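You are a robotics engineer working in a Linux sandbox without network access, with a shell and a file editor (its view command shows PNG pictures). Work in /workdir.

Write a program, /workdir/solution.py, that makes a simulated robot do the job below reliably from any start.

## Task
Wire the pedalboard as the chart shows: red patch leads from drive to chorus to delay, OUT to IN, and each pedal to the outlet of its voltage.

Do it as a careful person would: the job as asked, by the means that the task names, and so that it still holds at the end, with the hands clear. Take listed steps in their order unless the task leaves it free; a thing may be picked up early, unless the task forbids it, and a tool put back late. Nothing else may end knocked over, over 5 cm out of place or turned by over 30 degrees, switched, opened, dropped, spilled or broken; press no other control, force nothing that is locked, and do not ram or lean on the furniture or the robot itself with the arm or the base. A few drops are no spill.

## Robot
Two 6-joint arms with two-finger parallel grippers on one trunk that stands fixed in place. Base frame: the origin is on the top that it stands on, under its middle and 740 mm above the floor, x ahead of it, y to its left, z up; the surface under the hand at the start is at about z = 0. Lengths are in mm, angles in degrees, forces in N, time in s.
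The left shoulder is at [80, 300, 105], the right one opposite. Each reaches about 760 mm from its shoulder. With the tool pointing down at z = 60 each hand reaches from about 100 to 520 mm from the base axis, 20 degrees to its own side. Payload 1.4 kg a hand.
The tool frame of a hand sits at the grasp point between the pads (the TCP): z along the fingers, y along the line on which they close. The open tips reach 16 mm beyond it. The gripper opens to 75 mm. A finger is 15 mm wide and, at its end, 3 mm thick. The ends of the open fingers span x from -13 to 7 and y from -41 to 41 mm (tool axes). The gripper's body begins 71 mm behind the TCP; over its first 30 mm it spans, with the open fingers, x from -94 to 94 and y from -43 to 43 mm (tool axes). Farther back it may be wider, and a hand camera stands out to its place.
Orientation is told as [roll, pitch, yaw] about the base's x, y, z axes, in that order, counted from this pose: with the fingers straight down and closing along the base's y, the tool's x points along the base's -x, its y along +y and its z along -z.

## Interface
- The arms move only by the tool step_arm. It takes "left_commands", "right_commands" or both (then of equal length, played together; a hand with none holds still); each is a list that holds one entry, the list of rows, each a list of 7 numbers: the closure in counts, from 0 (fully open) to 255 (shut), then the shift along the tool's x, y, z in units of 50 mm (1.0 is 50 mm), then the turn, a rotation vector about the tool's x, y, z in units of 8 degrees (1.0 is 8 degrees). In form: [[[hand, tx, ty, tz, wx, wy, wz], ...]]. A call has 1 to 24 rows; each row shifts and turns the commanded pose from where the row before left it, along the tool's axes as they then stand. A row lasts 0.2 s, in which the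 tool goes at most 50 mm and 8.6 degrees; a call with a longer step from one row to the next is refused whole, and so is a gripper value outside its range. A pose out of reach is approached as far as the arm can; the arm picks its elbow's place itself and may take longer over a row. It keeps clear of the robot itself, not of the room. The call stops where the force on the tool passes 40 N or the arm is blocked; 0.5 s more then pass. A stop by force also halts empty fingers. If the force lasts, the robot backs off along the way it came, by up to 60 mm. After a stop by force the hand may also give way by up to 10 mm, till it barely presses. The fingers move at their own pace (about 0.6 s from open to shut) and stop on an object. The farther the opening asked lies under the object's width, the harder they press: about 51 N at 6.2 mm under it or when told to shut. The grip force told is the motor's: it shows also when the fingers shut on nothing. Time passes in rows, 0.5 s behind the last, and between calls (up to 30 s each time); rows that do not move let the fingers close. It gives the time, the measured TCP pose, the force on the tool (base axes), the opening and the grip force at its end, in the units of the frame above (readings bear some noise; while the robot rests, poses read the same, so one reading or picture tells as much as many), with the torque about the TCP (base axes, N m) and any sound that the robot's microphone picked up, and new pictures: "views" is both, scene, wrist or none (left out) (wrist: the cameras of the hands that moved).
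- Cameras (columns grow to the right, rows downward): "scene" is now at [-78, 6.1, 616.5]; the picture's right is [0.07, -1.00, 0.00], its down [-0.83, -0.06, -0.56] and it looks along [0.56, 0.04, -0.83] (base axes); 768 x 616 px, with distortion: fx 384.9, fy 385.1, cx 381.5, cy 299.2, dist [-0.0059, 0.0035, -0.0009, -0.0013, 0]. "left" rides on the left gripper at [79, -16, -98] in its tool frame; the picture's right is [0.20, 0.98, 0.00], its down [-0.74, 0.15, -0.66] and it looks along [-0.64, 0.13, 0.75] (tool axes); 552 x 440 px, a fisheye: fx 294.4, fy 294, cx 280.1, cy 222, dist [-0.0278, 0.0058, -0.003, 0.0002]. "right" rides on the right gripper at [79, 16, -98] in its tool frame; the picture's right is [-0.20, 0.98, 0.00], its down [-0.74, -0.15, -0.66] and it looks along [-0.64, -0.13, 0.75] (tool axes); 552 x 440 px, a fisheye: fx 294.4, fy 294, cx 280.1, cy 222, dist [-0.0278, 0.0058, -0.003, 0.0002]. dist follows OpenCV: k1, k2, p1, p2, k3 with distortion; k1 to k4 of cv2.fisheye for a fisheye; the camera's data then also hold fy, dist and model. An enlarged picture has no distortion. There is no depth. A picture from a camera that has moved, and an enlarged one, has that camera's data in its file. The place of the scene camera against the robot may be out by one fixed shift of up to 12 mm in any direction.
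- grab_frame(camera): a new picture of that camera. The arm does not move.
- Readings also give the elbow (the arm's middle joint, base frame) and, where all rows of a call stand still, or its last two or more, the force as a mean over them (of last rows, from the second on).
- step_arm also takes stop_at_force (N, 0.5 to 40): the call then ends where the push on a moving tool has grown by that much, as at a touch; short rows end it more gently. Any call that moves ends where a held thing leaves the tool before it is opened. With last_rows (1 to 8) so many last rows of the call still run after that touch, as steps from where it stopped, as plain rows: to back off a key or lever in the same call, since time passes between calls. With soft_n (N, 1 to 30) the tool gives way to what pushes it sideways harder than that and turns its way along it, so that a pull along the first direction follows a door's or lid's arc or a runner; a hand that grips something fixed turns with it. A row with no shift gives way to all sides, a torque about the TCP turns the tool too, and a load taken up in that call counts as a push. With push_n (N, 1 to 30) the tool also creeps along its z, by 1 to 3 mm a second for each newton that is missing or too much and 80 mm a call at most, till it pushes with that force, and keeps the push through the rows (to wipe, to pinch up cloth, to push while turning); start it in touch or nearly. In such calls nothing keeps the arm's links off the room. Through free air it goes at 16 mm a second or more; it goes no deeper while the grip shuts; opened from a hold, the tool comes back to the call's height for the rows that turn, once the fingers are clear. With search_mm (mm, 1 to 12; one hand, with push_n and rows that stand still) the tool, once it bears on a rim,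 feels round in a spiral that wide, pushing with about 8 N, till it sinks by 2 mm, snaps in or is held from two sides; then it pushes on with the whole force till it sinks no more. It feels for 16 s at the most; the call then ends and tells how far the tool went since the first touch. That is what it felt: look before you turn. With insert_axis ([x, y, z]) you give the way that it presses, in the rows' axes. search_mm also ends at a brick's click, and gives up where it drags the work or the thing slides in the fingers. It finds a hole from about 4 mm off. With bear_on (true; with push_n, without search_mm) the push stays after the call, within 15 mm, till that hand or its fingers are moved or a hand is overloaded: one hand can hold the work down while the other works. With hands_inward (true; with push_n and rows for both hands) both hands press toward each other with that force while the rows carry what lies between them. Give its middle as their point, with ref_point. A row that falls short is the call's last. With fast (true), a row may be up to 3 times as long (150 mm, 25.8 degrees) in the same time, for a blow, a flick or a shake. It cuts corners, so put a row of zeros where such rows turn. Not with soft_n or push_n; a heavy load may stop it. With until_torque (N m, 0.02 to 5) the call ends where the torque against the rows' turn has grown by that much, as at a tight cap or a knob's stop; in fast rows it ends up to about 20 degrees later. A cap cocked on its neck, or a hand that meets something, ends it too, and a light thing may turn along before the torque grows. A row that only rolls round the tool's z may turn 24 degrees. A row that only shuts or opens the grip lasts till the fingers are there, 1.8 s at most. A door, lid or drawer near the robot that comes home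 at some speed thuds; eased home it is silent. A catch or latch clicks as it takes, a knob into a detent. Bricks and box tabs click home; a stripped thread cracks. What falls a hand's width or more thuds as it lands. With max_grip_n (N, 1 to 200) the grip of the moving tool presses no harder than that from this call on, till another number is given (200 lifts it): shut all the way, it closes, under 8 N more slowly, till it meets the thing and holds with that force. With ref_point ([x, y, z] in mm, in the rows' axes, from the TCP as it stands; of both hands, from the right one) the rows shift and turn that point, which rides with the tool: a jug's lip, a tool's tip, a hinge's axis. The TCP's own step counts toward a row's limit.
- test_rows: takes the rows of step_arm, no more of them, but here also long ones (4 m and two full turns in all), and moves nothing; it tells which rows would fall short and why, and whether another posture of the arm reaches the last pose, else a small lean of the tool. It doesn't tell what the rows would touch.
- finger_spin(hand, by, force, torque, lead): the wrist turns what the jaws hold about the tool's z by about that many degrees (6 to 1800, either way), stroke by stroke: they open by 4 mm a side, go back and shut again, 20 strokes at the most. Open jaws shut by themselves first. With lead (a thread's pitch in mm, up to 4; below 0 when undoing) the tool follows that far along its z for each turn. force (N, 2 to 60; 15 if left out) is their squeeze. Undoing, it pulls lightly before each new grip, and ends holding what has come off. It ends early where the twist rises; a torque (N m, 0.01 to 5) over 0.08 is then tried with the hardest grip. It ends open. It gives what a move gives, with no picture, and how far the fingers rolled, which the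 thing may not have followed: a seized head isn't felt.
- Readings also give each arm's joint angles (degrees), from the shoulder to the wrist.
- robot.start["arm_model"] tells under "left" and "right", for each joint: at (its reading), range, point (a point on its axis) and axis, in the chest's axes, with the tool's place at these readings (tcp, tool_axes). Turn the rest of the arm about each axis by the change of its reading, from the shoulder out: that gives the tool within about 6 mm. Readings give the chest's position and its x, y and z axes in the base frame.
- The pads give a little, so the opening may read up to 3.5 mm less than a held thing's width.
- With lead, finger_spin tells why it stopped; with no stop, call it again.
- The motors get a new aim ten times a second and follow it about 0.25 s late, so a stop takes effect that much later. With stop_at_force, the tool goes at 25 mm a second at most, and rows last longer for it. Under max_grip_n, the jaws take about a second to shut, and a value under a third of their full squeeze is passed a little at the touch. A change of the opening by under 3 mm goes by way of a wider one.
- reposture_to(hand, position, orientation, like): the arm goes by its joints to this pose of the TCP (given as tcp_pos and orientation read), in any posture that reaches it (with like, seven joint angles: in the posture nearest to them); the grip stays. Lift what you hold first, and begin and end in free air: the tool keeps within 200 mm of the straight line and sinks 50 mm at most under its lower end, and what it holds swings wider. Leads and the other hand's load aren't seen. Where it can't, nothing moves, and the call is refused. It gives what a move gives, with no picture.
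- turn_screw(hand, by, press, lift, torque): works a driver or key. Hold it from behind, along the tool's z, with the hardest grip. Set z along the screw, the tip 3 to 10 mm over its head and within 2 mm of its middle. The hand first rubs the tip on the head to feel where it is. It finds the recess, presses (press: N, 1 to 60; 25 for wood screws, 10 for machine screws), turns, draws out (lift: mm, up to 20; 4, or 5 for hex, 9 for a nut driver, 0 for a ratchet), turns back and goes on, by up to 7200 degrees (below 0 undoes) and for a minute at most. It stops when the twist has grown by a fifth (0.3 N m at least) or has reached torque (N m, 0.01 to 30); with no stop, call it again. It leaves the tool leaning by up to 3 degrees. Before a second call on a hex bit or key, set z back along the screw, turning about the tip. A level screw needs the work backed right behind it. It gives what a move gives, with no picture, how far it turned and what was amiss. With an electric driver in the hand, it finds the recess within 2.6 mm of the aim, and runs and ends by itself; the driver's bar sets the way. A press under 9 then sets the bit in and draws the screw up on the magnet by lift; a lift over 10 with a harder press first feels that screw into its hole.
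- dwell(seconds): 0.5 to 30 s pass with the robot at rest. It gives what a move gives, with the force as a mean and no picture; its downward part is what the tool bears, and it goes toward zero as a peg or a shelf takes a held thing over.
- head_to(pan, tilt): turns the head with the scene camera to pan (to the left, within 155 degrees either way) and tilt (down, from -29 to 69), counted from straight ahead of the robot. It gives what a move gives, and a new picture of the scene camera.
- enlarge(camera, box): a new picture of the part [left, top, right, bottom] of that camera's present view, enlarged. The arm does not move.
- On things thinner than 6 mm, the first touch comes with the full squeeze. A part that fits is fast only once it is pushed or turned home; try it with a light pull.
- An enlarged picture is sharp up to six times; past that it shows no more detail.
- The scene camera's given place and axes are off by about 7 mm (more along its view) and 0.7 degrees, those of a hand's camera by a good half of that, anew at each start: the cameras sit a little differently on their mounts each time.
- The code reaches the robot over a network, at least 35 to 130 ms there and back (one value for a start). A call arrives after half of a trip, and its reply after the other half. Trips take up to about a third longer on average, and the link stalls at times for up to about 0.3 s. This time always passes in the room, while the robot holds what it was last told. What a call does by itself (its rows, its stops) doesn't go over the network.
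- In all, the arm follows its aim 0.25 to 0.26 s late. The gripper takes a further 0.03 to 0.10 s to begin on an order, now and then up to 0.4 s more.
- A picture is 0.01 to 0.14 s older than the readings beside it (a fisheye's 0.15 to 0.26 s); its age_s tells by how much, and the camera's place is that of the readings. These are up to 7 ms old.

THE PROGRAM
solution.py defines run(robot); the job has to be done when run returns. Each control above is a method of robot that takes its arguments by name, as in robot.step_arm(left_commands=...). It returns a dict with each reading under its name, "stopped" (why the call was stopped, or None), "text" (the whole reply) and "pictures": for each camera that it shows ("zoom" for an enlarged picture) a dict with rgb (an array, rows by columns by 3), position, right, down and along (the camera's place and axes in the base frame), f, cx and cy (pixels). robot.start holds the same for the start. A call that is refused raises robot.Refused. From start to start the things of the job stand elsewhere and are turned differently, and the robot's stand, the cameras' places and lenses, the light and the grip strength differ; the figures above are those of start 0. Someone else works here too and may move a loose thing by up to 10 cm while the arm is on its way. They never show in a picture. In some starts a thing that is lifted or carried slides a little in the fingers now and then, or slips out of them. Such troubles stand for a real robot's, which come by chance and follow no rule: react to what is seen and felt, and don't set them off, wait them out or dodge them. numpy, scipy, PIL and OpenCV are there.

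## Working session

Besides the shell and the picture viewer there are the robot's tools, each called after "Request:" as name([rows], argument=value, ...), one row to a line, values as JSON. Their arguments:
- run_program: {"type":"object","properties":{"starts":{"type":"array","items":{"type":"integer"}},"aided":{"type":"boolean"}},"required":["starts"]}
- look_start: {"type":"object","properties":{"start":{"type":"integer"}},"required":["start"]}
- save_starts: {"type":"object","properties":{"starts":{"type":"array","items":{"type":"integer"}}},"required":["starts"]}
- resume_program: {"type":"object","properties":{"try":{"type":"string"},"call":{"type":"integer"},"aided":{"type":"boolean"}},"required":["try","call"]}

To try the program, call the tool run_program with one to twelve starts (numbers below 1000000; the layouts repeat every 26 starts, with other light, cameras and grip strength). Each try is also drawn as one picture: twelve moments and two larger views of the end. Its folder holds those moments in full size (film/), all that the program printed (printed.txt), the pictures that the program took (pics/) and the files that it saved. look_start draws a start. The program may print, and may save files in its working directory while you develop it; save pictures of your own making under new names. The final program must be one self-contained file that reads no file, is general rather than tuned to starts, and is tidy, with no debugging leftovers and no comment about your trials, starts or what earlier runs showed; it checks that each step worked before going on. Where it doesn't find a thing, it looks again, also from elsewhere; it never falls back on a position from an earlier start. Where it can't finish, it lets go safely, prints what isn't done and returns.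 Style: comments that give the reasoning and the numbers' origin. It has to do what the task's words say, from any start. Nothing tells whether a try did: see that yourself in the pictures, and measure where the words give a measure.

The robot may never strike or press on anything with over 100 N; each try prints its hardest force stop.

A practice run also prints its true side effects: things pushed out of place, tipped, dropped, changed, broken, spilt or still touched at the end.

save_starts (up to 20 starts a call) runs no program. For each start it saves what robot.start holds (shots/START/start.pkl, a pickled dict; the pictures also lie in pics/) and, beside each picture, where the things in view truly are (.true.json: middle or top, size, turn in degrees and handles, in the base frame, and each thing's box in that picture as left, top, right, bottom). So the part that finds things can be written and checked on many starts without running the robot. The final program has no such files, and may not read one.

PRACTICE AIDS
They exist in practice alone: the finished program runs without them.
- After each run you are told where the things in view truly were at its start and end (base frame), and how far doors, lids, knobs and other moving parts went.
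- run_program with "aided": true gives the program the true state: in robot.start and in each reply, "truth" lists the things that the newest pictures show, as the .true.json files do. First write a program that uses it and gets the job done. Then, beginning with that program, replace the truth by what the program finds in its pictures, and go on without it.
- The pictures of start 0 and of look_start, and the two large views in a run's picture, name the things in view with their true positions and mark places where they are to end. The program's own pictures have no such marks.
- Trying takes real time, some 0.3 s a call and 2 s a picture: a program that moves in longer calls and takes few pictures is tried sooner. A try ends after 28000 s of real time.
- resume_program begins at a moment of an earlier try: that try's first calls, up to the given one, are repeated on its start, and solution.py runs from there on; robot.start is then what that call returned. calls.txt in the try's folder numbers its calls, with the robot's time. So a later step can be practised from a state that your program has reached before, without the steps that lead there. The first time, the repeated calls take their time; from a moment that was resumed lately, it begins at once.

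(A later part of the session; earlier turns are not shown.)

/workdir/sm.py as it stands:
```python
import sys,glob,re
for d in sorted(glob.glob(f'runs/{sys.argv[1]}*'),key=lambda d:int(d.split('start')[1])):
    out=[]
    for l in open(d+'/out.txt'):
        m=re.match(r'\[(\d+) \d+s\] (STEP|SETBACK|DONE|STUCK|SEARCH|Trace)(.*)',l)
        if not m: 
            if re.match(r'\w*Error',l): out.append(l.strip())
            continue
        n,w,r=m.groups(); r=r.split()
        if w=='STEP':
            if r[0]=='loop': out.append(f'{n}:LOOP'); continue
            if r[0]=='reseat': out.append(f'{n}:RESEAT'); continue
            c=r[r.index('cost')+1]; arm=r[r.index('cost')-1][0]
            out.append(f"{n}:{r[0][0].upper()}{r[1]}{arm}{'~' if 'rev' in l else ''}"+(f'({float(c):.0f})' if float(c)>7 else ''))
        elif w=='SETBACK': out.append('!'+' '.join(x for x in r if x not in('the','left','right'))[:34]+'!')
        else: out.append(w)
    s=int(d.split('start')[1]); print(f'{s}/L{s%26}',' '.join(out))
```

```bash
cd /workdir && cat src/80_plan.py
```

```text
# ---------------------------------------------------------------------------------------------
# Weighing moves. Costs are in rough units of risk: 0 is a clean move, 4 is as bad as a move more.
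# ---------------------------------------------------------------------------------------------
NEVER = 1000.0
SKEW = 3.5                                        # mm more on each side for pads that stand 25 degrees askew
TABLE_X, TABLE_Y = TABLE[..., 0], TABLE[..., 1]
PATCH_ZONE = (TABLE_Y > -40) & (TABLE_X < 0)      # where the red leads are handled, and end as loops
FRONT = (TABLE_Y > -200) & (TABLE_X < 0)          # that, and where both arms reach to hand a plug over


def leeway(arm, tool):
    """Degrees left to the arm's nearest joint limit, at a pose and on rising from it."""
    return np.minimum(arm.slack(tool), arm.slack(tool.shifted(LIFT * Z)))


def toll(slack):
    """What a pose costs an arm: nothing well within its joints' ranges, NEVER at their ends."""
    return np.where(slack < 4, NEVER, 2 * ramp(slack, 15, 0))


def strain(arm, tool):
    return toll(leeway(arm, tool))


def socket_strain(arm, kind, socket, held):
    way = [[x, 0, z] for x in (kind.home + 4, -16) for z in (0, CARRY - SOCKET_Z)]
    return toll(arm.slack(Pose(p=SOCKETS[socket] + way) @ held.inv()).min())


def distances(taken):
    """From each cell to the nearest taken one; below zero within them."""
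    inside, outside = (cv2.distanceTransform(m.astype(np.uint8), cv2.DIST_L2, 3) for m in (taken, ~taken))
    return outside - inside


def hoisting_place(bench, arm):
    """The nearest place to the hand that is well off the board, and where the arm reaches all the way up."""
    places = TABLE[::15, ::15, :2][distances(bench.overhead.board)[::15, ::15] > 60]
    slack = np.min([arm.slack(aloft(arm, places, z)) for z in np.linspace(130, TOP, 6)], 0)
    return places[np.argmin(np.linalg.norm(places - arm.pose(CORNER)[:2], axis=1) + 25 * toll(slack - 4))]


class Move:
    """Something an arm could do with an end: "plug" it in, "carry" it to a spot, "tow" it, or "hoist"
    it, lay its mate at a spot and plug it in. tools: where the hand takes hold, and where it lets go."""

    def __init__(self, cost, what, end, arm, tools, **details):
        self.what, self.end, self.arm, self.tools = what, end, arm, tools
        self.held = self.socket = self.spot = self.path = self.opening = None
        tried = end.tried + end.mate.tried * (what == "tow")
        self.cost = float(cost) + 2.0 * tried.count(what)          # don't go on with what doesn't help
        self.__dict__.update(details)


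class Ground:
    """The table as it matters to one loose end: what else lies there, and what can be done with it.

    socket: where it is to go next, if anywhere. reserved: a map of where it must not lie."""

    def __init__(self, bench, end, socket=None, reserved=False):
        self.bench, self.end, self.kind, self.socket = bench, end, end.kind, socket
        self.grip = grip_on(end.kind, end.kind.grips[0], 20)
        self.takers = [arm for arm in bench.arms if socket and any(
            socket_strain(arm, end.kind, socket, grip_on(end.kind, end.kind.grips[0], pitch)) < NEVER
            for pitch in (20, 30))] or bench.arms
        maps = bench.overhead.maps
        self.things = (np.maximum(maps["solid"], maps["red"]) > 0.5).astype(np.uint8)
        for other in bench.ends:
            if other.socket:                      # the map shows raised cables out of their place
                paint(self.things, SOCKETS[other.socket] - [0 * X, 1.5 * other.kind.length * X], 5, 1)
            elif other.seen:
                paint(self.things, other.seen.at(np.array([4, other.kind.back - 4])), 2 * other.kind.radius, 1)
        self.all = distances(self.things > 0)
        self.others = self.without((end, 130))
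        # Besides, a plug is hard to take within 45 mm of the board or where it can't be seen.
        self.off_table = (maps["hidden"] > 0) | ((TABLE_X > -30) & (np.abs(TABLE_Y) < 268))
        self.off_table |= (TABLE_X < bench.left.base.p[0] + PLINTH) | (TABLE_Y < -520)
        self.barred = self.off_table | reserved

    def without(self, *parts):
        """The map of things without some plugs, each with a length of its cable, and their shadows."""
        things = self.things.copy()
        for end, length in parts:
            if end.seen and end.cable is not None:
                paint(things, end.seen.at(np.array([2, end.kind.length - 4])), 2 * end.kind.radius + 6, 0)
                paint(things, end.cable[:int(length / LINK)], 2 * end.kind.cable_radius + 5, 0)
        return cv2.morphologyEx(things, cv2.MORPH_OPEN, disc(3)) > 0

    def awkward(self, free, plugs):
        """How hard a stack of lying plugs would be to take for the socket, given a map of free distances."""
        room = free[cells(plugs.at(np.linspace(0, self.kind.length, 5)[:, None]))].min(0)
        tool = plugs.pose @ self.grip.inv()
        slack = np.max([leeway(arm, tool) for arm in self.takers], 0)
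        return np.maximum(0, 28 - room) / 4 + (9 if self.socket else 4) * ramp(slack, 30, 0) ** 2

    def crowding(self, plug, s, reverse, r):
        """What it costs that other things lie where the fingers come down, on both sides of this radius."""
        along, aside = np.meshgrid(s + (1 if reverse else -1) * np.arange(-3, 15.0), np.arange(r + 4, r + 11))
        return 16 * max(self.others[cells(plug.at(along) + side * aside[..., None] * way_of(plug.yaw + 90))].mean()
                        for side in (-1, 1))

    def covering(self):
        """What it costs that a cable runs onto the plug, as an unbroken straight line shows. If it
        lies on top, it gets shut in between the fingers and carried off, and pulls its own plugs out."""
        plug, maps = self.end.seen, self.bench.overhead.maps
        starts = plug.at(np.arange(0, self.kind.back + 3, 2.0)) + np.array([-3, 0, 3])[:, None, None] * way_of(plug.yaw + 90)
        rays = cells(starts.reshape(-1, 1, 1, 2) + way_of(np.arange(0, 360, 6.0))[:, None] * np.arange(36)[:, None])
        unbroken = np.cumprod(np.maximum(maps["solid"][rays], maps["red"][rays]) > 0.5, -1)
        foreign = self.others & (distances(self.bench.overhead.board) > 12)       # the board and its shadow are dark too
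        return 9 * ramp((unbroken * foreign[rays]).sum(-1).max(), 9, 17)

    def opening(self, move):
        """The fingers come down as wide apart as the neighbours allow, up to 11 mm a side."""
        towing, tool = move.what == "tow", move.tools[0]
        radius, things = (self.kind.cable_radius, self.things) if towing else (self.kind.radius, self.others)
        least = opening_for(radius + SKEW * (not towing and abs((tool.inv() @ self.end.seen.pose).R[1, 0]) > 0.1))
        for opening in (2 * radius + 22, max(least, 2 * radius + 16)):
            aside = np.arange(radius + 7, opening / 2 + 7)
            under = tool(list(itertools.product((-6, 0, 6, 10), np.r_[-aside, aside], CORNER[2:])))
            if not things[cells(under)].any() and self.bench.room(tool, opening) > 5:
                return opening
        return least

    def grips(self):
        """The ways to take the plug: cost, arm, the tool's pose, the plug's pose in tool axes, and whether
        it can go into a socket when held so. Fingers that come down askew turn it as they close."""
        kind, plug = self.kind, self.end.seen
        doubt = self.covering() + 20 * max(0, 0.75 - plug.score)
        for reverse, pitch, shorter, askew in itertools.product((False, True), (20, 30, 8), (0, 11), (0, -25, 25)):
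            options, radius = [], kind.radius + SKEW * bool(askew)
            for s in kind.grips:
                s -= shorter + 7                  # the pads' middle; they reach 14 mm ahead of their corners
                turned = Lying(kind, plug.at(s) + (s - kind.pin - kind.body / 2) * way_of(plug.yaw + askew), plug.yaw + askew)
                s += -7 if reverse else 7
                held = grip_on(kind, s, pitch, reverse)
                tool = turned.pose @ held.inv()
                room = self.bench.room(tool, opening_for(radius))
                options.append((self.crowding(turned, s, reverse, radius) + self.bench.missed(turned.at(s))
                                + 0.2 * len(options) + max(0, 5 - room) / 2 + NEVER * (room < 0.5), tool, held))
            cost, tool, held = min(options, key=lambda option: option[0])
            for arm in self.bench.arms:
                total = cost + doubt + abs(pitch - 20) / 12 + shorter / 11 + abs(askew) / 14 + strain(arm, tool)
                if total < NEVER:
                    yield total, arm, tool, held, pitch >= 20 and not (reverse or shorter)

    def reach_of_cable(self, points, length):
        """The cost of drawing a point of the lead to these places, with that much cable to its mate."""
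        mate = self.end.mate
        if not mate.socket:
            return 0.0
        span = np.linalg.norm(points - SOCKETS[mate.socket][:2] - (self.kind.home - self.kind.length) * X[:2], axis=-1)
        return 50 * np.maximum(0, (span + 20) / max(length, 1) - 0.8)

    def over_loops(self, points):
        """The cost of drawing a power lead to these places across the red loops, which would prop it up."""
        if self.kind is PATCH or not self.bench.ends[0].socket:
            return 0.0
        mate = self.end.mate
        anchor = SOCKETS[mate.socket][:2] - 60 * X[:2] if mate.socket else (mate.seen or self.end.seen).middle
        red = cv2.dilate(self.bench.overhead.maps["red"], disc(21)) > 0.5
        return 12.0 * red[cells(np.linspace(points, anchor, 40))].any(0)

    def carries(self, cost, arm, tool, held):
        """The best spots to lay the plug with this grip."""
        kind, plug = self.kind, self.end.seen
        spots = np.array(list(itertools.product(range(-70, -300, -15), range(-440, 300, 15), range(-100, 101, 20))), float)
        middles, yaws = spots[:, :2], spots[:, 2]
        laid, swing = Lying(kind, middles, yaws), (plug.yaw - yaws + 180) % 360 - 180
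        sprung = Lying(kind, middles, yaws + np.clip(0.4 * swing, -40, 40))       # let go, the cable turns it back
        free = distances(self.others | self.barred)
        total = (np.maximum(self.awkward(free, laid), self.awkward(free, sprung))
                 + np.linalg.norm(middles - plug.middle, axis=1) / 150 + np.abs(swing) / 70
                 + self.reach_of_cable(laid.at(kind.length), kind.cable) + strain(arm, laid.pose @ held.inv())
                 + self.over_loops(laid.at(kind.length)))
        for k in np.argsort(total)[:30]:
            spot = Lying(kind, middles[k], yaws[k])
            tools = [tool, spot.pose @ held.inv()]
            if total[k] < NEVER and self.bench.room(tools[1], opening_for(kind.radius)) > 8:
                yield Move(cost + 3 + total[k], "carry", self.end, arm, tools, held=held, spot=spot)

    def doubts(self, line):
        """For each point of a traced cable: at how many points before it another cable runs so
        close that the trace could have changed over to it."""
        aside = unit(np.gradient(line, axis=0)) @ [[0, 1], [-1, 0]]
        offsets = np.array([-3.5, -2, 2, 3.5]) + 2 * self.kind.cable_radius * np.array([-1, -1, 1, 1])
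        return np.cumsum((self.all[cells(line + offsets[:, None, None] * aside)] < 0).any(0))

    def tows(self, with_mate=False, length=None):
        """The best ways to tow the plug by its cable. Like a trailer, the piece from the pinch to
        the plug swings into line with the pull: tan(a / 2) shrinks by e for each of its lengths.
        length: how much cable there is to the other plug, if not all of it."""
        end, kind, line = self.end, self.kind, self.end.cable
        if len(line) < 8:
            return
        doubts = 0.25 * self.doubts(line) + 6 * self.bench.overhead.claimed[cells(line)]
        free = distances(self.without((end, kind.cable), *[(end.mate, 0)] * int(with_mate)) | self.barred)
        ways, lengths = (a.ravel() for a in np.meshgrid(np.arange(0, 360, 15.0), np.arange(30, 240, 25.0)))
        pulls, options = lengths[:, None] * way_of(ways), []

        def trail(plug, pinch, arc):
            rod = pinch - plug.middle
            askew = (heading(rod) - ways + 180) % 360 - 180
            swing = np.degrees(2 * np.arctan(np.tan(np.radians(askew / 2)) * np.exp(-lengths / np.linalg.norm(rod)))) - askew
            taut = (np.abs(askew) < 80) & (np.linalg.norm(rod) > 0.7 * (arc + kind.body / 2 + 10))
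            middles = np.where(taut[:, None], pinch + pulls - np.linalg.norm(rod) * way_of(heading(rod) + swing), plug.middle)
            return taut, Lying(kind, middles, plug.yaw + swing * taut), swing

        for i in range(4, len(line) - 3, 2):
            pinch, yaw, rest = line[i], heading(line[i - 2] - line[i + 2]), (length or kind.cable) - i * LINK
            if self.all[cells(pinch)] > 1 or self.bench.overhead.maps["hidden"][cells(pinch)]:
                continue
            fingers = pinch + np.array([-10, 10])[:, None] * way_of(yaw + 90)
            taut, plugs, swing = trail(end.seen, pinch, i * LINK)
            cost = (self.awkward(free, plugs) + lengths / 150 + np.abs(swing) / 40 + i * LINK / 300 + NEVER * ~taut
                    + self.reach_of_cable(pinch + pulls, rest) + self.bench.missed(pinch) + self.over_loops(pinch + pulls) + doubts[i]
                    + 1.5 * max(0, 7 - self.all[cells(fingers)].min())            # a neighbour could be caught
                    + (max(0, 120 - rest) / 8 if end.mate.socket else 0))         # there it hangs in the air
            if with_mate:
                mates = trail(end.mate.seen, pinch, rest)[1]
                cost += self.awkward(free, mates) + np.maximum(0, 30 - np.linalg.norm(mates.middle - plugs.middle, axis=1)) / 2
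            for arm, way in itertools.product(self.bench.arms, (yaw, yaw + 180)):
                first = strain(arm, fingers_at([*pinch, 0], way, 5))
                if first < NEVER:
                    total = cost + first + strain(arm, fingers_at(np.c_[pinch + pulls, 0 * ways], way + swing, 5))
                    options += [(total[k], arm, pinch, way, pulls[k], swing[k], plugs.middle[k], plugs.yaw[k])
                                for k in np.argsort(total)[:10] if total[k] < NEVER]
        for cost, arm, pinch, yaw, pull, swing, *spot in sorted(options, key=lambda option: option[0])[:250]:
            tools = [fingers_at([*(pinch + t * pull), 0], yaw + t * swing, 5) for t in np.linspace(0, 1, 5)]
            if all(self.bench.room(tool, opening_for(kind.cable_radius)) > 4 for tool in tools):
                yield Move(3.5 + cost, "tow", end, arm, tools, spot=Lying(kind, *spot))

    def pay_out(self, arm, socket):
        """The best way to lay this end, with its lead hanging from a hand that is bound for a socket:
        cost, spot and the hand's path. A lead keeps the fold at its middle, so it comes to lie as a V
        from where the plug lands to the socket, with legs that span 250 mm. The hand follows that
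        V, as far towards the robot as it reaches."""
        kind, bench, goal = self.kind, self.bench, SOCKETS[socket][:2]
        chords = np.array(list(itertools.product(range(-120, 270, 15), range(-345, 190, 15))), float)
        chords = chords[(np.abs(chords[:, 1]) > np.maximum(60, np.abs(chords[:, 0]))) & (np.linalg.norm(chords, axis=1) < 380)]
        widths = np.linalg.norm(chords, axis=1)
        landings = goal + (kind.home - kind.length) * X[:2] + chords
        depths = np.sqrt(250 ** 2 - widths ** 2 / 4) * np.sign(chords[:, 1])
        backs = depths[:, None] * unit(chords) @ [[0, 1], [-1, 0]]
        yaws = heading((chords / 2 - 0.7 * backs).T)              # the legs splay outwards
        laid = Lying(kind, landings - 35 * way_of(yaws), yaws)
        free = distances(self.without((self.end, kind.cable), (self.end.mate, kind.cable)) | self.barred)
        ground = distances(self.off_table | PATCH_ZONE)
        cost = (np.minimum(self.awkward(free, laid), 6 + Ground(bench, self.end).awkward(free, laid))     # or one move more
                + np.maximum(0, 50 - free[cells(laid.middle)]) / 10 + np.maximum(0, 10 - free[cells(landings)]) / 6
                + np.abs(widths - 300) / 70 * (chords[:, 1] < 0)  # on the right, a wide V leaves the middle free
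                + NEVER * (ground[cells(landings)] < 5) + toll(arm.slack(aloft(arm, landings, TOP))))
        k, shares = (a.ravel() for a in np.meshgrid(np.argsort(cost)[:150], (1, 0.8, 0.6, 0.4)))
        folds = landings[k] - chords[k] / 2 + shares[:, None] * backs[k]
        front = goal - [120, 0] + 0 * folds
        paths = np.concatenate([np.linspace(landings[k], folds, 9, False), np.linspace(folds, front, 8, False),
                                np.linspace(front, front + [55, 0], 3)]).swapaxes(0, 1)
        plugs = np.array([end.seen.middle for end in bench.ends
                          if end.seen and not end.socket and end not in (self.end, self.end.mate)] + [TABLE[0, 0, :2]])
        slack = arm.slack(aloft(arm, paths.reshape(-1, 2), np.tile(PAYING_OUT, len(k)))).reshape(len(k), -1).min(1)
        cost = (cost[k] + 3 * (1 - shares) + toll(slack - 4) + np.maximum(0, 25 - ground[cells(paths[:, 3:-1])].min(1)) / 6
                + (np.maximum(0, 35 - np.linalg.norm(paths[:, :, None] - plugs, axis=-1).min(1)) / 12).sum(1))
        best = cost.argmin()
        return cost[best], Lying(kind, laid.middle[k[best]], yaws[k[best]]), paths[best]

    def all_carries(self):
        best = {}
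        for cost, arm, tool, held, _ in sorted(self.grips(), key=lambda grip: grip[0]):
            best.setdefault((arm, held.R[0, 0] > 0), (cost, arm, tool, held))
        return [move for grip in best.values() for move in itertools.islice(self.carries(*grip), 3)]

    def moves(self, mates=None):
        """All that is worth weighing for this end. mates: the ground for its mate, if the lead is to be hoisted."""
        moves = []
        # A plug that may belong to another lead is better laid out in the open first, where its cable shows.
        doubt = 2 * max(0, 4 - self.end.sureness) * bool(self.end.mate.socket)
        for cost, arm, tool, held, forward in self.grips() if self.socket else []:
            cost += doubt + socket_strain(arm, self.kind, self.socket, held) if forward else NEVER
            if cost < NEVER:
                moves.append(Move(cost, "plug", self.end, arm, [tool], held=held, socket=self.socket))
        moves = [move for move in sorted(moves, key=lambda move: move.cost)[:6] if move.arm.clears(move.tools)]
        others = [] if any(move.cost < 3.5 for move in moves) else self.all_carries() + list(itertools.islice(self.tows(), 8))
        if mates:                                 # whatever comes first, the mate has to be laid in the end
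            ways = {arm: mates.pay_out(arm, self.socket) for arm in self.takers}
            least = min(way[0] for way in ways.values())
            for k, move in enumerate(moves if least < NEVER else []):
                cost, spot, path = ways[move.arm]
                moves[k] = Move(move.cost + cost - least, "hoist", self.end, move.arm, move.tools,
                                held=move.held, socket=self.socket, spot=spot, path=path)
            if not others and not any(move.cost < 3.5 for move in moves):
                others = self.all_carries()
        return [move for move in moves + others if move.cost < NEVER]
```

```bash
cd /workdir && cat src/90_job.py; cat rec.py
```

```text
# ---------------------------------------------------------------------------------------------
# The job
# ---------------------------------------------------------------------------------------------
# The chart: patch leads from OUT to IN; the supply's outlets are 12 V, 18 V and 9 V from the left,
# and drive, chorus and delay take 9 V, 12 V and 18 V. The red leads come first, as the power
# leads will lie across them. Of these the longest run leads, so that no fixed cable takes up its
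# slack. Each connection begins at its right socket, which leaves the other plug free on the left.
CHART = [(PATCH, ("delay", IN), ("chorus", OUT)), (PATCH, ("chorus", IN), ("drive", OUT)),
         (BARREL, ("supply", 2), ("drive", POWER)), (BARREL, ("supply", 0), ("chorus", POWER)),
         (BARREL, ("supply", 1), ("delay", POWER))]
DRIVE, CHORUS, DELAY = CHART[2:]


def lies_in(zone, end):
    return end.kind is BARREL and end.seen is not None and zone[cells(end.seen.middle + 8 * Y[:2])]


def hooked(end):
    """Does the board hold this lead? Leads lie folded in two. If the fold is lost from sight under
    the deck, and so far in that it reaches the cheek at the board's end, it may go round that."""
    x, y = end.seen.at(end.kind.length + end.kind.cable / 2)
    return end.traced == UNTRACED and x > BOARD[0][0] and y < BOARD[0][1] + 15


def runs_to_board(bench, end):
    """Does a cable of this lead reach the board within half its length?"""
    edge = distances(bench.overhead.board)
    return any(edge[cells(e.cable[:int(e.kind.cable / 2 / LINK)])].min() < 4 for e in (end, end.mate) if e.seen)


def on_the_supply(bench):
    """Where a cable lies across the blank strip between the supply's name and its voltages, if one does."""
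    y, half, _, top, _ = BOXES["supply"]
    strip = grid([26, y, top + BARREL.cable_radius], Y, X, half - 4, 3, 0.5)
    shade = np.nan_to_num(bench.views[1].sample(strip)).max(-1).min(0)
    return strip[len(strip) // 2, shade < 0.5 * np.median(shade)]


def best_of(moves):
    """The cheapest move that keeps the arm clear of the robot itself."""
    return next((move for move in sorted(moves, key=lambda move: move.cost) if move.arm.clears(move.tools)), None)


def off_the_supply(bench, loose):
    """A move that draws a lead off the supply, if it lies over it with its plugs behind the board.
    None if there is no need."""
    ends = [end for end in loose if end.seen and end.seen.middle[0] > BOARD[1][0] and end.tried.count("tow") < 2]
    on_cable = on_the_supply(bench)
    if not ends or not len(on_cable):
        return None
    end, pinch = max(ends, key=lambda end: end.seen.middle[1]), on_cable[len(on_cable) // 2]
    tools = [fingers_at(pinch - BARREL.cable_radius * Z, 0, 5), fingers_at([-40, BOARD[0][1] - 130, 0], 0, 5)]
    return Move(0, "tow", end, bench.right, tools, opening=25, spot=Lying(BARREL, tools[1].p + 170 * unit(X + Y / 2), 25))


def make_room(bench, loose):
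    """A move that gets a power plug out of where a red loop is going to cover it. None if there is no need."""
    for end in sorted((end for end in loose if lies_in(PATCH_ZONE, end)), key=lambda end: end.seen.middle[1]):
        if len(end.tried + end.mate.tried) < 5:
            ground = Ground(bench, end, None, PATCH_ZONE)
            moves = list(itertools.islice(ground.tows(lies_in(PATCH_ZONE, end.mate)), 8))
            if not any(move.cost < 14 for move in moves):
                moves += ground.all_carries()
            move = best_of(moves)
            if move:
                return move
    return None


def against(end):
    """What speaks against beginning a connection with this end."""
    plug, mate = end.seen, end.mate.seen or end.seen
    if end.kind is PATCH:                         # the right plug of the lead that lies farther right
        left = (mate.middle - plug.middle) @ way_of(plug.yaw + 90) < 0
        return 8 * left + (plug.middle + mate.middle) @ [0.02, 0.05] + 4 * (end.mate.seen is None)
    return 0.5 * end.traced                       # a cable that can be traced all along is in no knot


def begin(bench, ends, link, reserved=None):
    """The best move towards beginning a connection with one of these ends. A free power lead is
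    hoisted on the way. reserved: where its other plug must not wait."""
    moves = []
    for doubt, end in sorted(((against(end), end) for end in ends), key=lambda choice: choice[0]):
        if not any(move.cost < doubt for move in moves):
            mates = None
            if end.kind is BARREL and not end.caught:
                mates = Ground(bench, end.mate, *((link[2], PATCH_ZONE) if reserved is None else (None, reserved)))
            for move in Ground(bench, end, link[1], PATCH_ZONE * (end.kind is BARREL)).moves(mates):
                move.cost += doubt
                moves.append(move)
    return best_of(moves)


def finish(bench, link):
    """The best move towards the second socket of a connection. If a power lead's second plug is out
    of sight, in doubt or hard to get at, the lead is better drawn out by its first, and laid anew."""
    first, socket = next((bench.filled[a], b) for a, b in (link[1:], link[:0:-1]) if a in bench.filled)
    end = first.mate
    ground = Ground(bench, end, socket, PATCH_ZONE * (end.kind is BARREL))
    move = best_of(ground.moves()) if end.seen else None
    if end.kind is BARREL and not end.caught and first.tried.count("redo") < 2 and not (move and move.cost < 16):
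        arm = Ground(bench, first, first.socket).takers[-1]
        cost, spot, path = ground.pay_out(arm, first.socket)
        if cost < NEVER:
            return Move(0, "redo", first, arm, [], held=ground.grip, socket=first.socket, spot=spot, path=path)
    return move


def clear_front(bench):
    """A move that gets a power lead out of the red leads' way; None if there is no need. It is put
    into the supply, and its other plug waits where the arms can hand it over, or else on the right.
    A lead that the board holds goes to the delay at once, before it is dragged any farther under
    the deck: that run is the shortest and passes no red loop."""
    loose = [end for end in bench.ends if not end.socket]
    spare = [end for end in loose if lies_in(FRONT, end) and not end.mate.socket]
    links = [link for link in CHART[2:] if not bench.plugs_in(link)]
    at_board = [end for end in spare if runs_to_board(bench, end)]
    draped = at_board if len(on_the_supply(bench)) else []
    caught = [end for end in spare if end.caught or (end in at_board and not draped and hooked(end))]
    free = [end for end in draped or spare if end not in caught]
    move = off_the_supply(bench, loose)
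    if not move and bench.plugs_in(DELAY) == 1 and any(end.caught and end.mate.socket for end in loose):
        move = finish(bench, DELAY)
    if not move and caught and DELAY in links:
        for end in caught:
            end.caught = end.mate.caught = True
        move = begin(bench, [end for end in spare if end.caught], DELAY)
    if not move and free:
        alone = all(end in (spare[0], spare[0].mate) for end in spare)
        link = CHORUS if CHORUS in links and not alone else links[0]
        move = begin(bench, free, link, None if link is DRIVE else FRONT)
    return move or make_room(bench, loose)


def next_move(bench, link):
    """The best move towards a connection; None if there is none to be seen."""
    if bench.plugs_in(link):
        return finish(bench, link)
    spare = [end for end in bench.ends if end.kind is link[0] and end.seen and not (end.socket or end.mate.socket)]
    return (link[0] is PATCH and clear_front(bench)) or begin(bench, spare, link)


def search(bench, link):
    """A plug that is needed isn't in sight. Look down with the hand cameras where it was and where
    its cable leads; failing that, tow the cable to draw the plug out of its hiding place."""
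    lost = [end for end in bench.ends if end.kind is link[0] and not end.socket and not end.seen]
    places = [end.mate.cable[-1] for end in lost if end.mate.seen] + [end.places[-1].middle for end in lost if end.places]
    if any(not end.mate.seen for end in lost):
        places += [np.array(place) for place in itertools.product((-200.0, -80.0), (150, 0, -150, -300))] + [np.array([90.0, -340])]
    print("SEARCH", places)
    bench.look([place for k, place in enumerate(places) if not k or apart(place[None], np.array(places[:k])) > 50])
    move = next_move(bench, link)
    for end in sorted(lost, key=lambda end: not end.mate.socket):
        if not move and not end.seen and end.mate.seen and len(end.mate.cable) > 10:
            # Act as if the plug lay where the trace from the other end becomes unsure.
            sure = (Ground(bench, end).doubts(end.mate.cable) < 20).sum()
            line = end.cable = end.mate.cable[:max(sure, 36)][::-1]
            yaw = heading(line[0] - line[2])
            end.seen = Lying(end.kind, line[0] + (end.kind.body / 2 + 10) * way_of(yaw), yaw)
            move = best_of(itertools.islice(Ground(bench, end).tows(length=len(line) * LINK), 8))
    return move


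def detour(move):
    """The poses that a plug passes on its way from the table, and the height at which it travels."""
    end, plug = move.end, move.end.seen
    if move.what == "plug" and end.kind is PATCH and not end.mate.socket:
        # The stiff red lead moves as a U. Drawn in low from the left, its other plug lags on that side.
        ways = (plug_pose([x, SOCKETS[move.socket][1] + aside, 30], 0)
                for aside in (100, 70, 40) for x in (min(plug.middle[0] + 30, -90), -90, -65, -45))
        via = [way for way in ways if move.arm.slack(way @ move.held.inv()) > 12][:1]
        if plug.middle[1] < SOCKETS[move.socket][1] - 20:         # on the way there it has to clear a finished loop
            via = [raised(way, CARRY) for way in via] + via
        return via, SOCKET_Z + 10 if via else CARRY
    # A plug from beside the board goes round the corner rather than drag its cable over the boxes.
    return [plug_pose([-50, plug.middle[1], CARRY], plug.yaw)] * int(plug.middle[0] > -20 and move.path is None), CARRY


def perform(bench, move):
    end, arm, plug, held = move.end, move.arm, move.end.seen, move.held
    end.tried.append(move.what)
    print("STEP", move.what, bench.ends.index(end), end.seen.middle, round(end.seen.yaw), arm.side, "cost", round(move.cost, 1),
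          move.socket, move.spot and (move.spot.middle.round().tolist(), round(move.spot.yaw)),
          (move.tools[0](CORNER)[:2].round().tolist(), move.tools[-1](CORNER)[:2].round().tolist()) if move.what == "tow" else
          ("pitch", round(np.degrees(np.arcsin(move.held.R[2, 0]))), "rev" * bool(move.held.R[0, 0] > 0)))
    note("move", what=move.what, path=move.path, spot=move.spot and (move.spot.middle, move.spot.yaw))
    via, height = detour(move)
    bench.misses.append(move.tools[0](CORNER)[:2] if move.tools else plug.middle)
    if move.what == "redo":
        Plugging(bench, arm, end, move.socket, held).pull_out()
    else:
        arm.opening = move.opening or Ground(bench, end).opening(move)
        if move.what == "tow":
            tow(arm, end, move.tools[0], move.tools[-1])
            end.places.append(move.spot)
            bench.misses.pop()
            return
        held = pick(bench, arm, end, move.tools[0], move.held, (via[0].p[2] if via else CARRY) - end.kind.radius)
    try:
        if move.what == "carry":
            lay(arm, end, move.held, move.spot, via)
        else:
            if socket_strain(arm, end.kind, move.socket, held) == NEVER:
                raise Setback(f"the {end.kind.name} plug sits too askew in the {arm.side} hand")
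            if move.path is not None:
                hoist(arm, end, hoisting_place(bench, arm))
                bench.paid_out(end, move.spot)
                pay_out(arm, end, move.path)
            plugging = Plugging(bench, arm, end, move.socket, held)
            plugging.approach(via, height)
            plugging.insert()
    except Setback as setback:
        print("   first", setback)
        if arm.holding and arm.gap > 3 and not end.socket:        # lay it where it is easy to take again
            sink(arm)
            end.seen = plug
            spot = next((carry.spot for carry in Ground(bench, end, move.socket).carries(0, arm, arm.pose, move.held)), plug)
            back = (arm.pose @ move.held).shifted(-20 * X)
            lay(arm, end, move.held, spot, [back, raised(back, CARRY)])
        raise
    bench.misses.pop()


def hands_off(bench):
    """After a setback: lower what a hand still holds, let go and rise."""
    for arm in bench.arms:
        if not arm.parked:
            try:
                if arm.holding:
                    sink(arm)
                tip = arm.pose(CORNER)
                if arm.holding and tip[2] > 20 and distances(bench.overhead.board)[cells(tip)] > 30:
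                    arm.move(arm.pose.shifted((5 - tip[2]) * Z), speed=20, free=False)
                let_go(arm)
            except Setback as setback:
                print("SETBACK2", setback)


def reseat(bench, end, depth):
    """Take a plugged end again, and push it home."""
    held = grip_on(end.kind, end.kind.grips[0], 20)
    arm = min(bench.arms, key=lambda arm: socket_strain(arm, end.kind, end.socket, held))
    print("STEP reseat", end.socket, depth)
    end.tried.append("reseat")
    plugging = Plugging(bench, arm, end, end.socket, held)
    plugging.take_again(end.kind.home if depth is None else depth)
    plugging.press()
    let_go(arm)


def unseated(bench):
    """The plugged ends that don't show to be home, with their depths. The picture is good to 1.5 mm,
    so one that was heard or felt to go home gets twice that."""
    doubtful = {}
    for end, depth in bench.depths().items():
        if depth is not None and depth > end.kind.home - (3.0 if end.home else 1.5):
            end.home = True
        elif not (end.home and end.tried[-1:] == ["reseat"]):
            end.home, doubtful[end] = False, depth
    return doubtful


def off_the_robot(bench):
    """If a power lead's loop lies against the robot's foot, draw it towards the board and aside.
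    Returns whether there was such a loop, and a place to pinch it."""
    maps, end = bench.overhead.maps, bench.filled[DELAY[2]]
    ahead, aside, _ = np.moveaxis(bench.left.base.inv()(TABLE) - PLINTH * X, -1, 0)
    cables = (maps["solid"] > 0.5) & (ahead > 0) & (ahead < 110) & (np.abs(aside) < 215)      # between the shoulders
    parts = cv2.connectedComponents(cv2.dilate(cables.astype(np.uint8), disc(5)))[1] * cables
    near = ahead < 10
    loops = np.isin(parts, np.intersect1d(parts[near & cables], parts[ahead > 60]))
    print("   nearest", ahead[cables & (distances(~cables) > 1)].min(initial=110))
    if not loops.any() or end.tried.count("tow") > 3:
        return False
    points, tips, options = TABLE[loops][::3, :2], TABLE[loops & near][:, :2], []
    for yaw, arm, shift in itertools.product(range(-120, 121, 15), bench.arms, (-60, 60)):
        line = points[:, None] + np.arange(-10, 11, 2.0)[:, None] * way_of(yaw)
        beside = np.mean([cables[cells(line + off * way_of(yaw + 90))].mean(1) for off in (-11, -8, -5, 5, 8, 11)], 0)
        tools = [fingers_at((points + pull) @ [X, Y], yaw, 5) for pull in ([0, 0], [50, shift])]
        costs = (10 * (1 - cables[cells(line)].mean(1)) + 30 * beside + apart(points, tips) / 30 + (shift > 0)
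                 + sum(strain(arm, tool) for tool in tools) + bench.missed(points))
        options.append((costs.min(), arm, [Pose(tool.R, tool.p[costs.argmin()]) for tool in tools]))
    move = best_of(Move(cost, "tow", end, arm, tools) for cost, arm, tools in options if cost < NEVER)
    if move:
        print("STEP loop", 0, move.arm.side, "cost", move.cost, [tool(CORNER) for tool in move.tools])
        end.tried.append("tow")
        bench.misses.append(move.tools[0](CORNER)[:2])
        move.arm.opening = opening_for(BARREL.cable_radius)
        tow(move.arm, end, *move.tools)
    return bool(move)


def advance(bench):
    """Take the job one step on from a fresh look. Returns False when no step is left to take."""
    bench.look()
    note("look", bench=bench)
    for arm in bench.arms:
        if len(arm.sights) < 2:
            bench.calibrate(arm)
            return True
    filled = bench.filled.values()
    if len(filled) == len(bench.ends) or not all(end.home for end in filled):
        for end, depth in unseated(bench).items():
            if end.tried.count("reseat") < 3:
                reseat(bench, end, depth)
                return True
    for link in CHART:
        move = bench.plugs_in(link) < 2 and (next_move(bench, link) or search(bench, link))
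        if move:
            perform(bench, move)
            return True
    return len(filled) == len(bench.ends) and off_the_robot(bench)


def run(robot):
    bench = Bench(robot)
    for _ in range(STEPS):
        try:
            if not advance(bench):
                break
        except (Setback, robot.Refused) as setback:
            print("SETBACK", setback)
            hands_off(bench)
    try:
        for arm in bench.arms:
            arm.park()
    except Setback as setback:
        print("Not parked:", setback)
    filled = bench.filled
    print("DONE" if len(filled) == 10 and all(end.home for end in bench.ends) else "STUCK")
    for kind, *sockets in CHART:
        if not all(socket in filled and filled[socket].home for socket in sockets):
            print(f"Not done: the {kind.name} lead between the {sockets[0][0]} and the {sockets[1][0]}.")
import pickle, glob as _glob, os as _os
def _loadlog(run):
    d=_glob.glob(f'/workdir/runs/{run}*')[0]
    log=pickle.load(open(d+'/log.pkl','rb'))
    fs={}
    for f in sorted(_glob.glob(d+'/pics/*.png'),key=lambda f:int(_os.path.basename(f).split('_')[0])):
        fs.setdefault(f[:-4].split('_')[-1],[]).append(f)
    for n,k,r in log[::-1]:
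        for c,p in r.get('pictures',{}).items():
            if 'file' not in p: p['file']=fs[c].pop()
    return log
class Rec:
    def __init__(s,robot,resume=None):
        s.robot=robot; s.Refused=robot.Refused; s.old=[]
        if resume:
            s.old=_loadlog(resume[0])[:resume[1]+1]; s.start=s.fat(s.old.pop(0)[2])
        else: s.start=robot.start
        s.log=[('start',{},s.slim(s.start))]
    def fat(s,r):
        return dict(r,pictures={c:dict(p,rgb=cv2.imread(p['file'])[:,:,::-1].copy()) for c,p in r['pictures'].items()})
    def slim(s,r):
        return {k:({c:{a:b for a,b in p.items() if a!='rgb'} for c,p in v.items()} if k=='pictures' else v) for k,v in r.items()}
    def __getattr__(s,n):
        def f(**k):
            if s.old:
                n0,k,r=s.old.pop(0); assert n0==n,(n0,n,len(s.log)); r=s.fat(r)
            else: r=getattr(s.robot,n)(**k)
            s.log.append((n,k,s.slim(r))); return r
        return f
    def save(s): pickle.dump(s.log,open('log.pkl','wb'))
def _top(o,plugs=(),lines=()):
    im=np.ascontiguousarray(o.rgb.copy())
    P=lambda p:tuple(int(v) for v in cells(p)[::-1])
    for k,l in enumerate(lines):
        if l is not None:
            for p in l[::2]: cv2.circle(im,P(p),1,[(0,255,255),(255,0,255),(255,255,0),(255,255,255),(80,160,255)][k//2%5],-1)
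    for p in plugs:
        if p: cv2.line(im,P(p.at(0.)),P(p.at(p.kind.length)),(0,255,0),1); cv2.circle(im,P(p.at(0.)),2,(0,255,0),-1)
    im=np.ascontiguousarray(im[::-1,::-1])
    for k,p in enumerate(plugs):
        if p:
            c=P(p.at(-8.)); cv2.putText(im,'%d'%k,(im.shape[1]-c[0],im.shape[0]-c[1]),0,.45,(255,255,255),1)
    return im.clip(0,255).astype(np.uint8)
_run=run
def run(robot):
    global print, note
    import builtins, traceback, time
    np.set_printoptions(precision=1,suppress=True,linewidth=200)
    robot=Rec(robot,globals().get('RESUME'))
    out=open('out.txt','w'); notes=[]
    plain=lambda v:(v.R,v.p) if isinstance(v,Pose) else v
    def print(*a):
        t=[r['t'] for _,_,r in robot.log if 't' in r][-1]
        builtins.print(f'[{len(robot.log)-1} {t:.0f}s]',*a,file=out,flush=True)
    def note(what_,bench=None,**k):
        n=len(robot.log)-1
        if bench:
            cv2.imwrite(f'top_{n:03d}.jpg',_top(bench.overhead,[e.seen for e in bench.ends],[None if e.socket else e.cable for e in bench.ends])[...,::-1])
            k=dict(caught=[e.caught for e in bench.ends],traced=[e.traced for e in bench.ends],mates=[bench.ends.index(e.mate) for e in bench.ends],sure=[e.sureness for e in bench.ends],scene=bench.scene.pose,base=bench.left.base,sockets=[e.socket for e in bench.ends],errors=[a.errors for a in bench.arms],
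                ends=[(e.seen and (e.seen.middle,e.seen.yaw,e.seen.score),e.cable,[t if isinstance(t,str) else (t[0],t[1].side) for t in e.tried],e.home) for e in bench.ends])
            print('look base',bench.left.base.p[:2],round(heading(bench.left.base.R[:,0]),1),[None if e.socket else e.seen and round(float(e.seen.score),2) for e in bench.ends],'mates',' '.join(f'{k}-{bench.ends.index(e.mate)}:{e.sureness:.0f}' for k,e in enumerate(bench.ends) if k<bench.ends.index(e.mate)))
        notes.append((what_,n,{a:plain(b) for a,b in k.items()}))
    try: _run(robot)
    except Exception: print(traceback.format_exc())
    finally: robot.save(); pickle.dump(notes,open('notes.pkl','wb'))
if 'INJECT' in globals():
    _nts=pickle.load(open(_glob.glob(f'/workdir/runs/{INJECT[0]}*')[0]+'/notes.pkl','rb'))
    _looks=[(i,k) for w,i,k in _nts if w=='look']
    RESUME=(INJECT[0],_looks[2][0]); _advance=advance; _state=[]
    def advance(bench):
        if len(bench.robot.log)>_looks[1][0]+3 and not _state:
            _state.append(1); bench.look(); bench.robot.old=[]
            k=[k for i,k in _looks if i==INJECT[1]][0]
            for e,s,(seen,cable,tried,home) in zip(bench.ends,k['sockets'],k['ends']):
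                e.socket=s; e.seen=seen and Lying(e.kind,*seen); e.places=[e.seen]*bool(seen); e.home=home; e.cable=None
            for e,h,m in zip(bench.ends,k['caught'],k['mates']): e.caught=h; e.mate=bench.ends[m]
            for kd in (PATCH,BARREL): bench.beliefs[kd].clear(); bench.beliefs[kd][frozenset(frozenset((e,e.mate)) for e in bench.ends if e.kind is kd)]=0
            r=bench.robot.dwell(seconds=0.5)
            for arm in bench.arms: arm.take(r); arm.reset_command()
        return _advance(bench)
```

```bash
cd /workdir && cat p1.py && python sm.py 033 && grep -n -B6 "doesn't feel one" runs/033_*/out.txt | cut -c1-190 | head -90
```

```text
import re
def sub(f,a,b,n=1):
    s=open('src/'+f).read(); assert s.count(a)>=1,(f,a); assert n==0 or s.count(a)==n,(f,a,s.count(a)); open('src/'+f,'w').write(s.replace(a,b))
182/L0 57:H8r 123:H4r 188:P2l 251:P3l 301:C1r~(19) 332:P0l 381:T1l 412:P1l 453:R4r 502:R4r 554:T5l(7) !hand doesn't feel one power cable! 568:T5l(10) !hand doesn't feel one power cable! 582:T5l(12) 604:C5r 648:P5l 693:C9r 740:P9l 788:H6r 851:P7r DONE
183/L1 53:H4r 118:H6r 177:P2l 242:P3r 296:P0l(17) 354:P1l 398:C7r 440:P7l 496:P5r 564:H8r 624:P9r DONE
184/L2 53:H4r 113:H6r !hand holds 0.3 mm instead of 10.8! 142:H7r !hand holds 0.1 mm instead of 10.8! 172:C6l~ 205:H6r 265:P3l 326:P2r 379:P1l(14) 436:P0l 477:C9r 513:C8r(9) 550:R6r 597:C8r(8) 644:P8l 695:P5r 762:H9r(10) 824:P7r DONE
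185/L3 40:T5r 72:H8r 140:H6r 200:P0l 262:P1r 311:P3l(16) 374:P2l 420:P7l 481:P9r 557:H4r 630:P5r DONE
187/L5 49:H8r 116:H6r(9) !hand holds 1.6 mm instead of 10.8! 157:H7r 221:H4r(9) 295:P0l 357:P1r 414:P3l(11) 471:P2l 515:C6r 563:P6l 614:P9r 671:T5r 700:P5l DONE
188/L6 53:H4r 121:H8r 181:P2l(18) 252:T3l 277:P3l 329:P1l(19) 384:P0l 427:P9l !hand holds 0.0 mm instead of 10.8! 456:C9r 490:P9l 537:C5r 581:P5l 647:H6r 716:P7r DONE
192/L10 52:H8r 117:H7r 182:P1l(15) 243:P0r 285:T3l(24) 309:P3l(27) 366:T2l(13) 396:P2l 442:P6l 490:P9r 567:H4r 632:P5r 691:LOOP !arm was stopped (stopped in row 1 ! 712:LOOP DONE
193/L11 53:H4r 125:H8r 186:P1l(7) 245:P0r 294:C2r~(17) 327:P2l(8) 393:RESEAT 415:P3l 463:T9r(14) !hand doesn't feel one power cable! 477:R8r 527:P9l !hand holds 0.0 mm instead of 10.8! 554:C9r 598:P9l 649:P5r 708:H7r !hand holds 0.0 mm instead of 10.8! 732:T6r !hand doesn't feel one power cable! 746:T6r(8) !hand doesn't feel one power cable! 760:T6r(10) !hand doesn't feel one power cable! 774:T6r(12) !hand doesn't feel one power cable! 788:T6r(14) !hand doesn't feel one power cable! 802:T6r(17) 832:H6r 893:P7r DONE
197/L15 53:H4r 117:H8r 174:T9r 200:P2l 258:P3r 306:P1l(15) 365:P0l 413:P9l 464:P5r 535:H6r 600:P7r DONE
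201/L19 53:H4r 122:H8r 183:P1l 238:P0r 287:P2l(20) 350:P3l 398:C9r 443:P9l !hand holds 0.0 mm instead of 10.8! 470:P9l(8) 521:P5r 589:H6r 649:P7r 709:LOOP DONE
runs/033_start182/out.txt-283-[554 671s] STEP tow 5 [-41.  -3.] 57 left cost 7.3 None ([-139.0, -84.0], 38) ([-80.0, -54.0], [-193.0, -119.0])
runs/033_start182/out.txt-284-[556 679s]    cable at (np.float64(0.9638811849099238), array([ 1.8, -1.6, -0. ]))
runs/033_start182/out.txt-285-[557 680s]    down 19.0 [ 1.7 -0.8  3.3 -0.6 -0.6 -0.2] [-5.1  3.8 -0.4]
runs/033_start182/out.txt-286-[558 681s]    down 16.0 [-1.1 -0.7 -0.4 -0.1 -0.1 -0.1] [ 0.7 -0.2  3. ]
runs/033_start182/out.txt-287-[559 682s]    down -1.5 [ 2.1 -0.2  8.3 -0.6 -0.2  0.5] [-1.1 -1.7  6.8]
runs/033_start182/out.txt-288-[560 684s]    pinch 1.8 3.2
runs/033_start182/out.txt:289:[560 684s] SETBACK the left hand doesn't feel one power cable
--
runs/033_start182/out.txt-291-[568 690s] STEP tow 5 [-39.8  -2.7] 53 left cost 9.5 None ([-137.0, -85.0], 36) ([-93.0, -67.0], [-205.0, -132.0])
runs/033_start182/out.txt-292-[570 699s]    cable at (np.float64(1.0144649876323182), array([ 1.7, -1.7, -0. ]))
runs/033_start182/out.txt-293-[571 700s]    down 19.0 [-0.7  0.6 -1.7  0.1  0.1  0.1] [ 4.6 -3.9  0. ]
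runs/033_start182/out.txt-294-[572 701s]    down 16.0 [-1.3  0.9 -0.7  0.1  0.1 -0.3] [ 0.2 -0.1  0.7]
runs/033_start182/out.txt-295-[573 702s]    down -1.5 [ 0.7 -1.6  5.1 -0.7 -0.6 -0.1] [ 0.4 -0.3  2.8]
runs/033_start182/out.txt-296-[574 703s]    pinch 1.1 0.0
runs/033_start182/out.txt:297:[574 703s] SETBACK the left hand doesn't feel one power cable
--
runs/033_start193/out.txt-224-[463 499s] STEP tow 9 [-22.6  25.1] 63 right cost 14.2 None ([-162.0, -65.0], 28) ([-74.0, -52.0], [-248.0, -98.0])
runs/033_start193/out.txt-225-[465 508s]    cable at (np.float64(0.9259385932255383), array([-1.2,  1. ,  0. ]))
runs/033_start193/out.txt-226-[466 509s]    down 19.0 [ 1.7 -0.7  1.5  0.1 -0.2 -0.5] [ 1.2 -0.4  1.2]
runs/033_start193/out.txt-227-[467 510s]    down 16.0 [ 0.8  0.5  1.7  0.3 -0.2 -0.1] [ 0.5 -0.5  1.7]
runs/033_start193/out.txt-228-[468 511s]    down -1.5 [ 1.4  1.5  9.8  0.8 -0.7  0. ] [ 0.3 -1.6  7.2]
runs/033_start193/out.txt-229-[469 512s]    pinch 1.6 0.0
runs/033_start193/out.txt:230:[469 512s] SETBACK the right hand doesn't feel one power cable
--
runs/033_start193/out.txt-353-[732 794s] STEP tow 6 [ 212.3 -249.4] 32 right cost 6.4 None ([102.0, -319.0], 30) ([34.0, -365.0], [-79.0, -430.0])
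runs/033_start193/out.txt-354-[734 802s]    cable at (np.float64(0.6817372916528017), array([ 1.2, -1.6, -0. ]))
runs/033_start193/out.txt-355-[735 803s]    down 19.0 [ 0.5  1.1 -0.8 -0.2  0.2  0.4] [-1.6 -0.4  1.9]
runs/033_start193/out.txt-356-[736 804s]    down 16.0 [ 0.7 -0.4  1.   0.  -0.2 -0.2] [ 6.  -0.7  1.6]
runs/033_start193/out.txt-357-[737 805s]    down -1.5 [ 1.3  1.6 -0.2  0.  -0.   0.4] [-0.6 -1.9  3.1]
runs/033_start193/out.txt-358-[738 807s]    pinch 1.9 0.1
runs/033_start193/out.txt:359:[738 807s] SETBACK the right hand doesn't feel one power cable
--
runs/033_start193/out.txt-361-[746 812s] STEP tow 6 [ 212.2 -249.3] 32 right cost 8.2 None ([102.0, -318.0], 31) ([49.0, -354.0], [-63.0, -419.0])
runs/033_start193/out.txt-362-[748 819s]    cable at (np.float64(0.6807436429937024), array([ 1.4, -1.9, -0. ]))
runs/033_start193/out.txt-363-[749 820s]    down 19.0 [ 0.5 -0.8  2.5  0.2 -0.5  0.2] [0.5 0.4 2.7]
runs/033_start193/out.txt-364-[750 821s]    down 16.0 [-0.2  1.1 -2.3  0.   0.5 -0.2] [ 0.4 -1.1  2.3]
runs/033_start193/out.txt-365-[751 822s]    down -1.5 [-0.5 -0.7  0.6 -0.2 -0.  -0.3] [-0.1  0.6  2.5]
runs/033_start193/out.txt-366-[752 824s]    pinch 2.0 0.1
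runs/033_start193/out.txt:367:[752 824s] SETBACK the right hand doesn't feel one power cable
--
runs/033_start193/out.txt-369-[760 829s] STEP tow 6 [ 211.8 -249.8] 32 right cost 10.3 None ([102.0, -320.0], 30) ([17.0, -378.0], [-96.0, -443.0])
runs/033_start193/out.txt-370-[762 836s]    cable at (np.float64(0.5327493727207184), array([ 3.1, -3.1, -0. ]))
runs/033_start193/out.txt-371-[763 837s]    down 19.0 [ 1.8 -0.1  3.1 -0.3 -0.6  0. ] [-7.   2.7 -1.4]
runs/033_start193/out.txt-372-[764 838s]    down 16.0 [-0.4 -0.2 -0.3 -0.  -0.  -0. ] [-0.3  1.5  2.3]
runs/033_start193/out.txt-373-[765 840s]    down -1.5 [-0.9 -0.1  0.7 -0.   0.1 -0. ] [0.9 0.7 2.5]
runs/033_start193/out.txt-374-[766 841s]    pinch 1.6 0.1
runs/033_start193/out.txt:375:[766 841s] SETBACK the right hand doesn't feel one power cable
--
runs/033_start193/out.txt-377-[774 846s] STEP tow 6 [ 211.9 -249.8] 32 right cost 12.3 None ([126.0, -309.0], 30) ([-1.0, -402.0], [-92.0, -454.0])
runs/033_start193/out.txt-378-[776 854s]    cable at (np.float64(0.8560154671240444), array([ 1.3, -0.9,  0. ]))
runs/033_start193/out.txt-379-[777 855s]    down 19.0 [ 0.4 -1.   2.2 -0.2 -0.   0. ] [-2.1  0.8  2. ]
runs/033_start193/out.txt-380-[778 856s]    down 16.0 [ 0.6  0.  -0.  -0.1 -0.4 -0.1] [-0.3  0.1  1.7]
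runs/033_start193/out.txt-381-[779 858s]    down -1.5 [-0.2  0.3 -0.3  0.1 -0.1  0.1] [0.3 1.1 2.1]
runs/033_start193/out.txt-382-[780 859s]    pinch 1.7 0.0
runs/033_start193/out.txt:383:[780 859s] SETBACK the right hand doesn't feel one power cable
--
runs/033_start193/out.txt-385-[788 865s] STEP tow 6 [ 212.5 -249.3] 32 right cost 14.4 None ([130.0, -313.0], 29) ([3.0, -420.0], [-88.0, -473.0])
runs/033_start193/out.txt-386-[790 872s]    cable at (np.float64(0.9042268358364947), array([-6. , -3.2, -0. ]))
runs/033_start193/out.txt-387-[791 874s]    down 19.0 [ 0.3  1.6 -3.6  0.2  0.7  0.1] [ 7.5 -1.3 -0.5]
runs/033_start193/out.txt-388-[792 874s]    down 16.0 [ 0.6  0.   1.3 -0.2 -0.6 -0. ] [ 5.8 -1.4  0.8]
runs/033_start193/out.txt-389-[793 876s]    down -1.5 [ 0.2 -1.2  3.6 -0.  -0.4  0.3] [ 0.8 -0.   2. ]
runs/033_start193/out.txt-390-[794 877s]    pinch 1.4 0.1
runs/033_start193/out.txt:391:[794 877s] SETBACK the right hand doesn't feel one power cable
```

```bash
cd /workdir && cat tops.py && python tops.py 033/182:453,502,554,604 033/193:463,732 && ls runs/033_start193/pics | tail -50 | head -5
```

```text
from dev import *
# tops.py RUN[:call,call..] ...   (the last look up to that call; -1 = last)
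ims=[]
for a in sys.argv[1:]:
    run,_,calls=a.partition(':')
    d=glob.glob(f'runs/{run.replace("/","_start")}*')[0]; num=lambda f:int(f.split('_')[-1][:-4]); fs=sorted(glob.glob(d+'/top_*.jpg'),key=num)
    if calls: fs=[fs[int(c)] if int(c)<0 else [f for f in fs if num(f)<=int(c)][-1] for c in calls.split(',')]
    for f in fs:
        im=cv2.imread(f)[:,:,::-1][150:610,110:900].copy(); cv2.putText(im,run.split('/')[-1]+':'+f.split('_')[-1][:-4],(5,20),0,.7,(255,255,255),2); ims.append(im)
k=1 if len(ims)<=4 else .66
save(tile([cv2.resize(im,None,fx=k,fy=k,interpolation=cv2.INTER_AREA) for im in ims],min(len(ims),2 if len(ims)<=4 else 3)))
866_zoom.json
866_zoom.png
867_zoom.json
867_zoom.png
868_zoom.json
```

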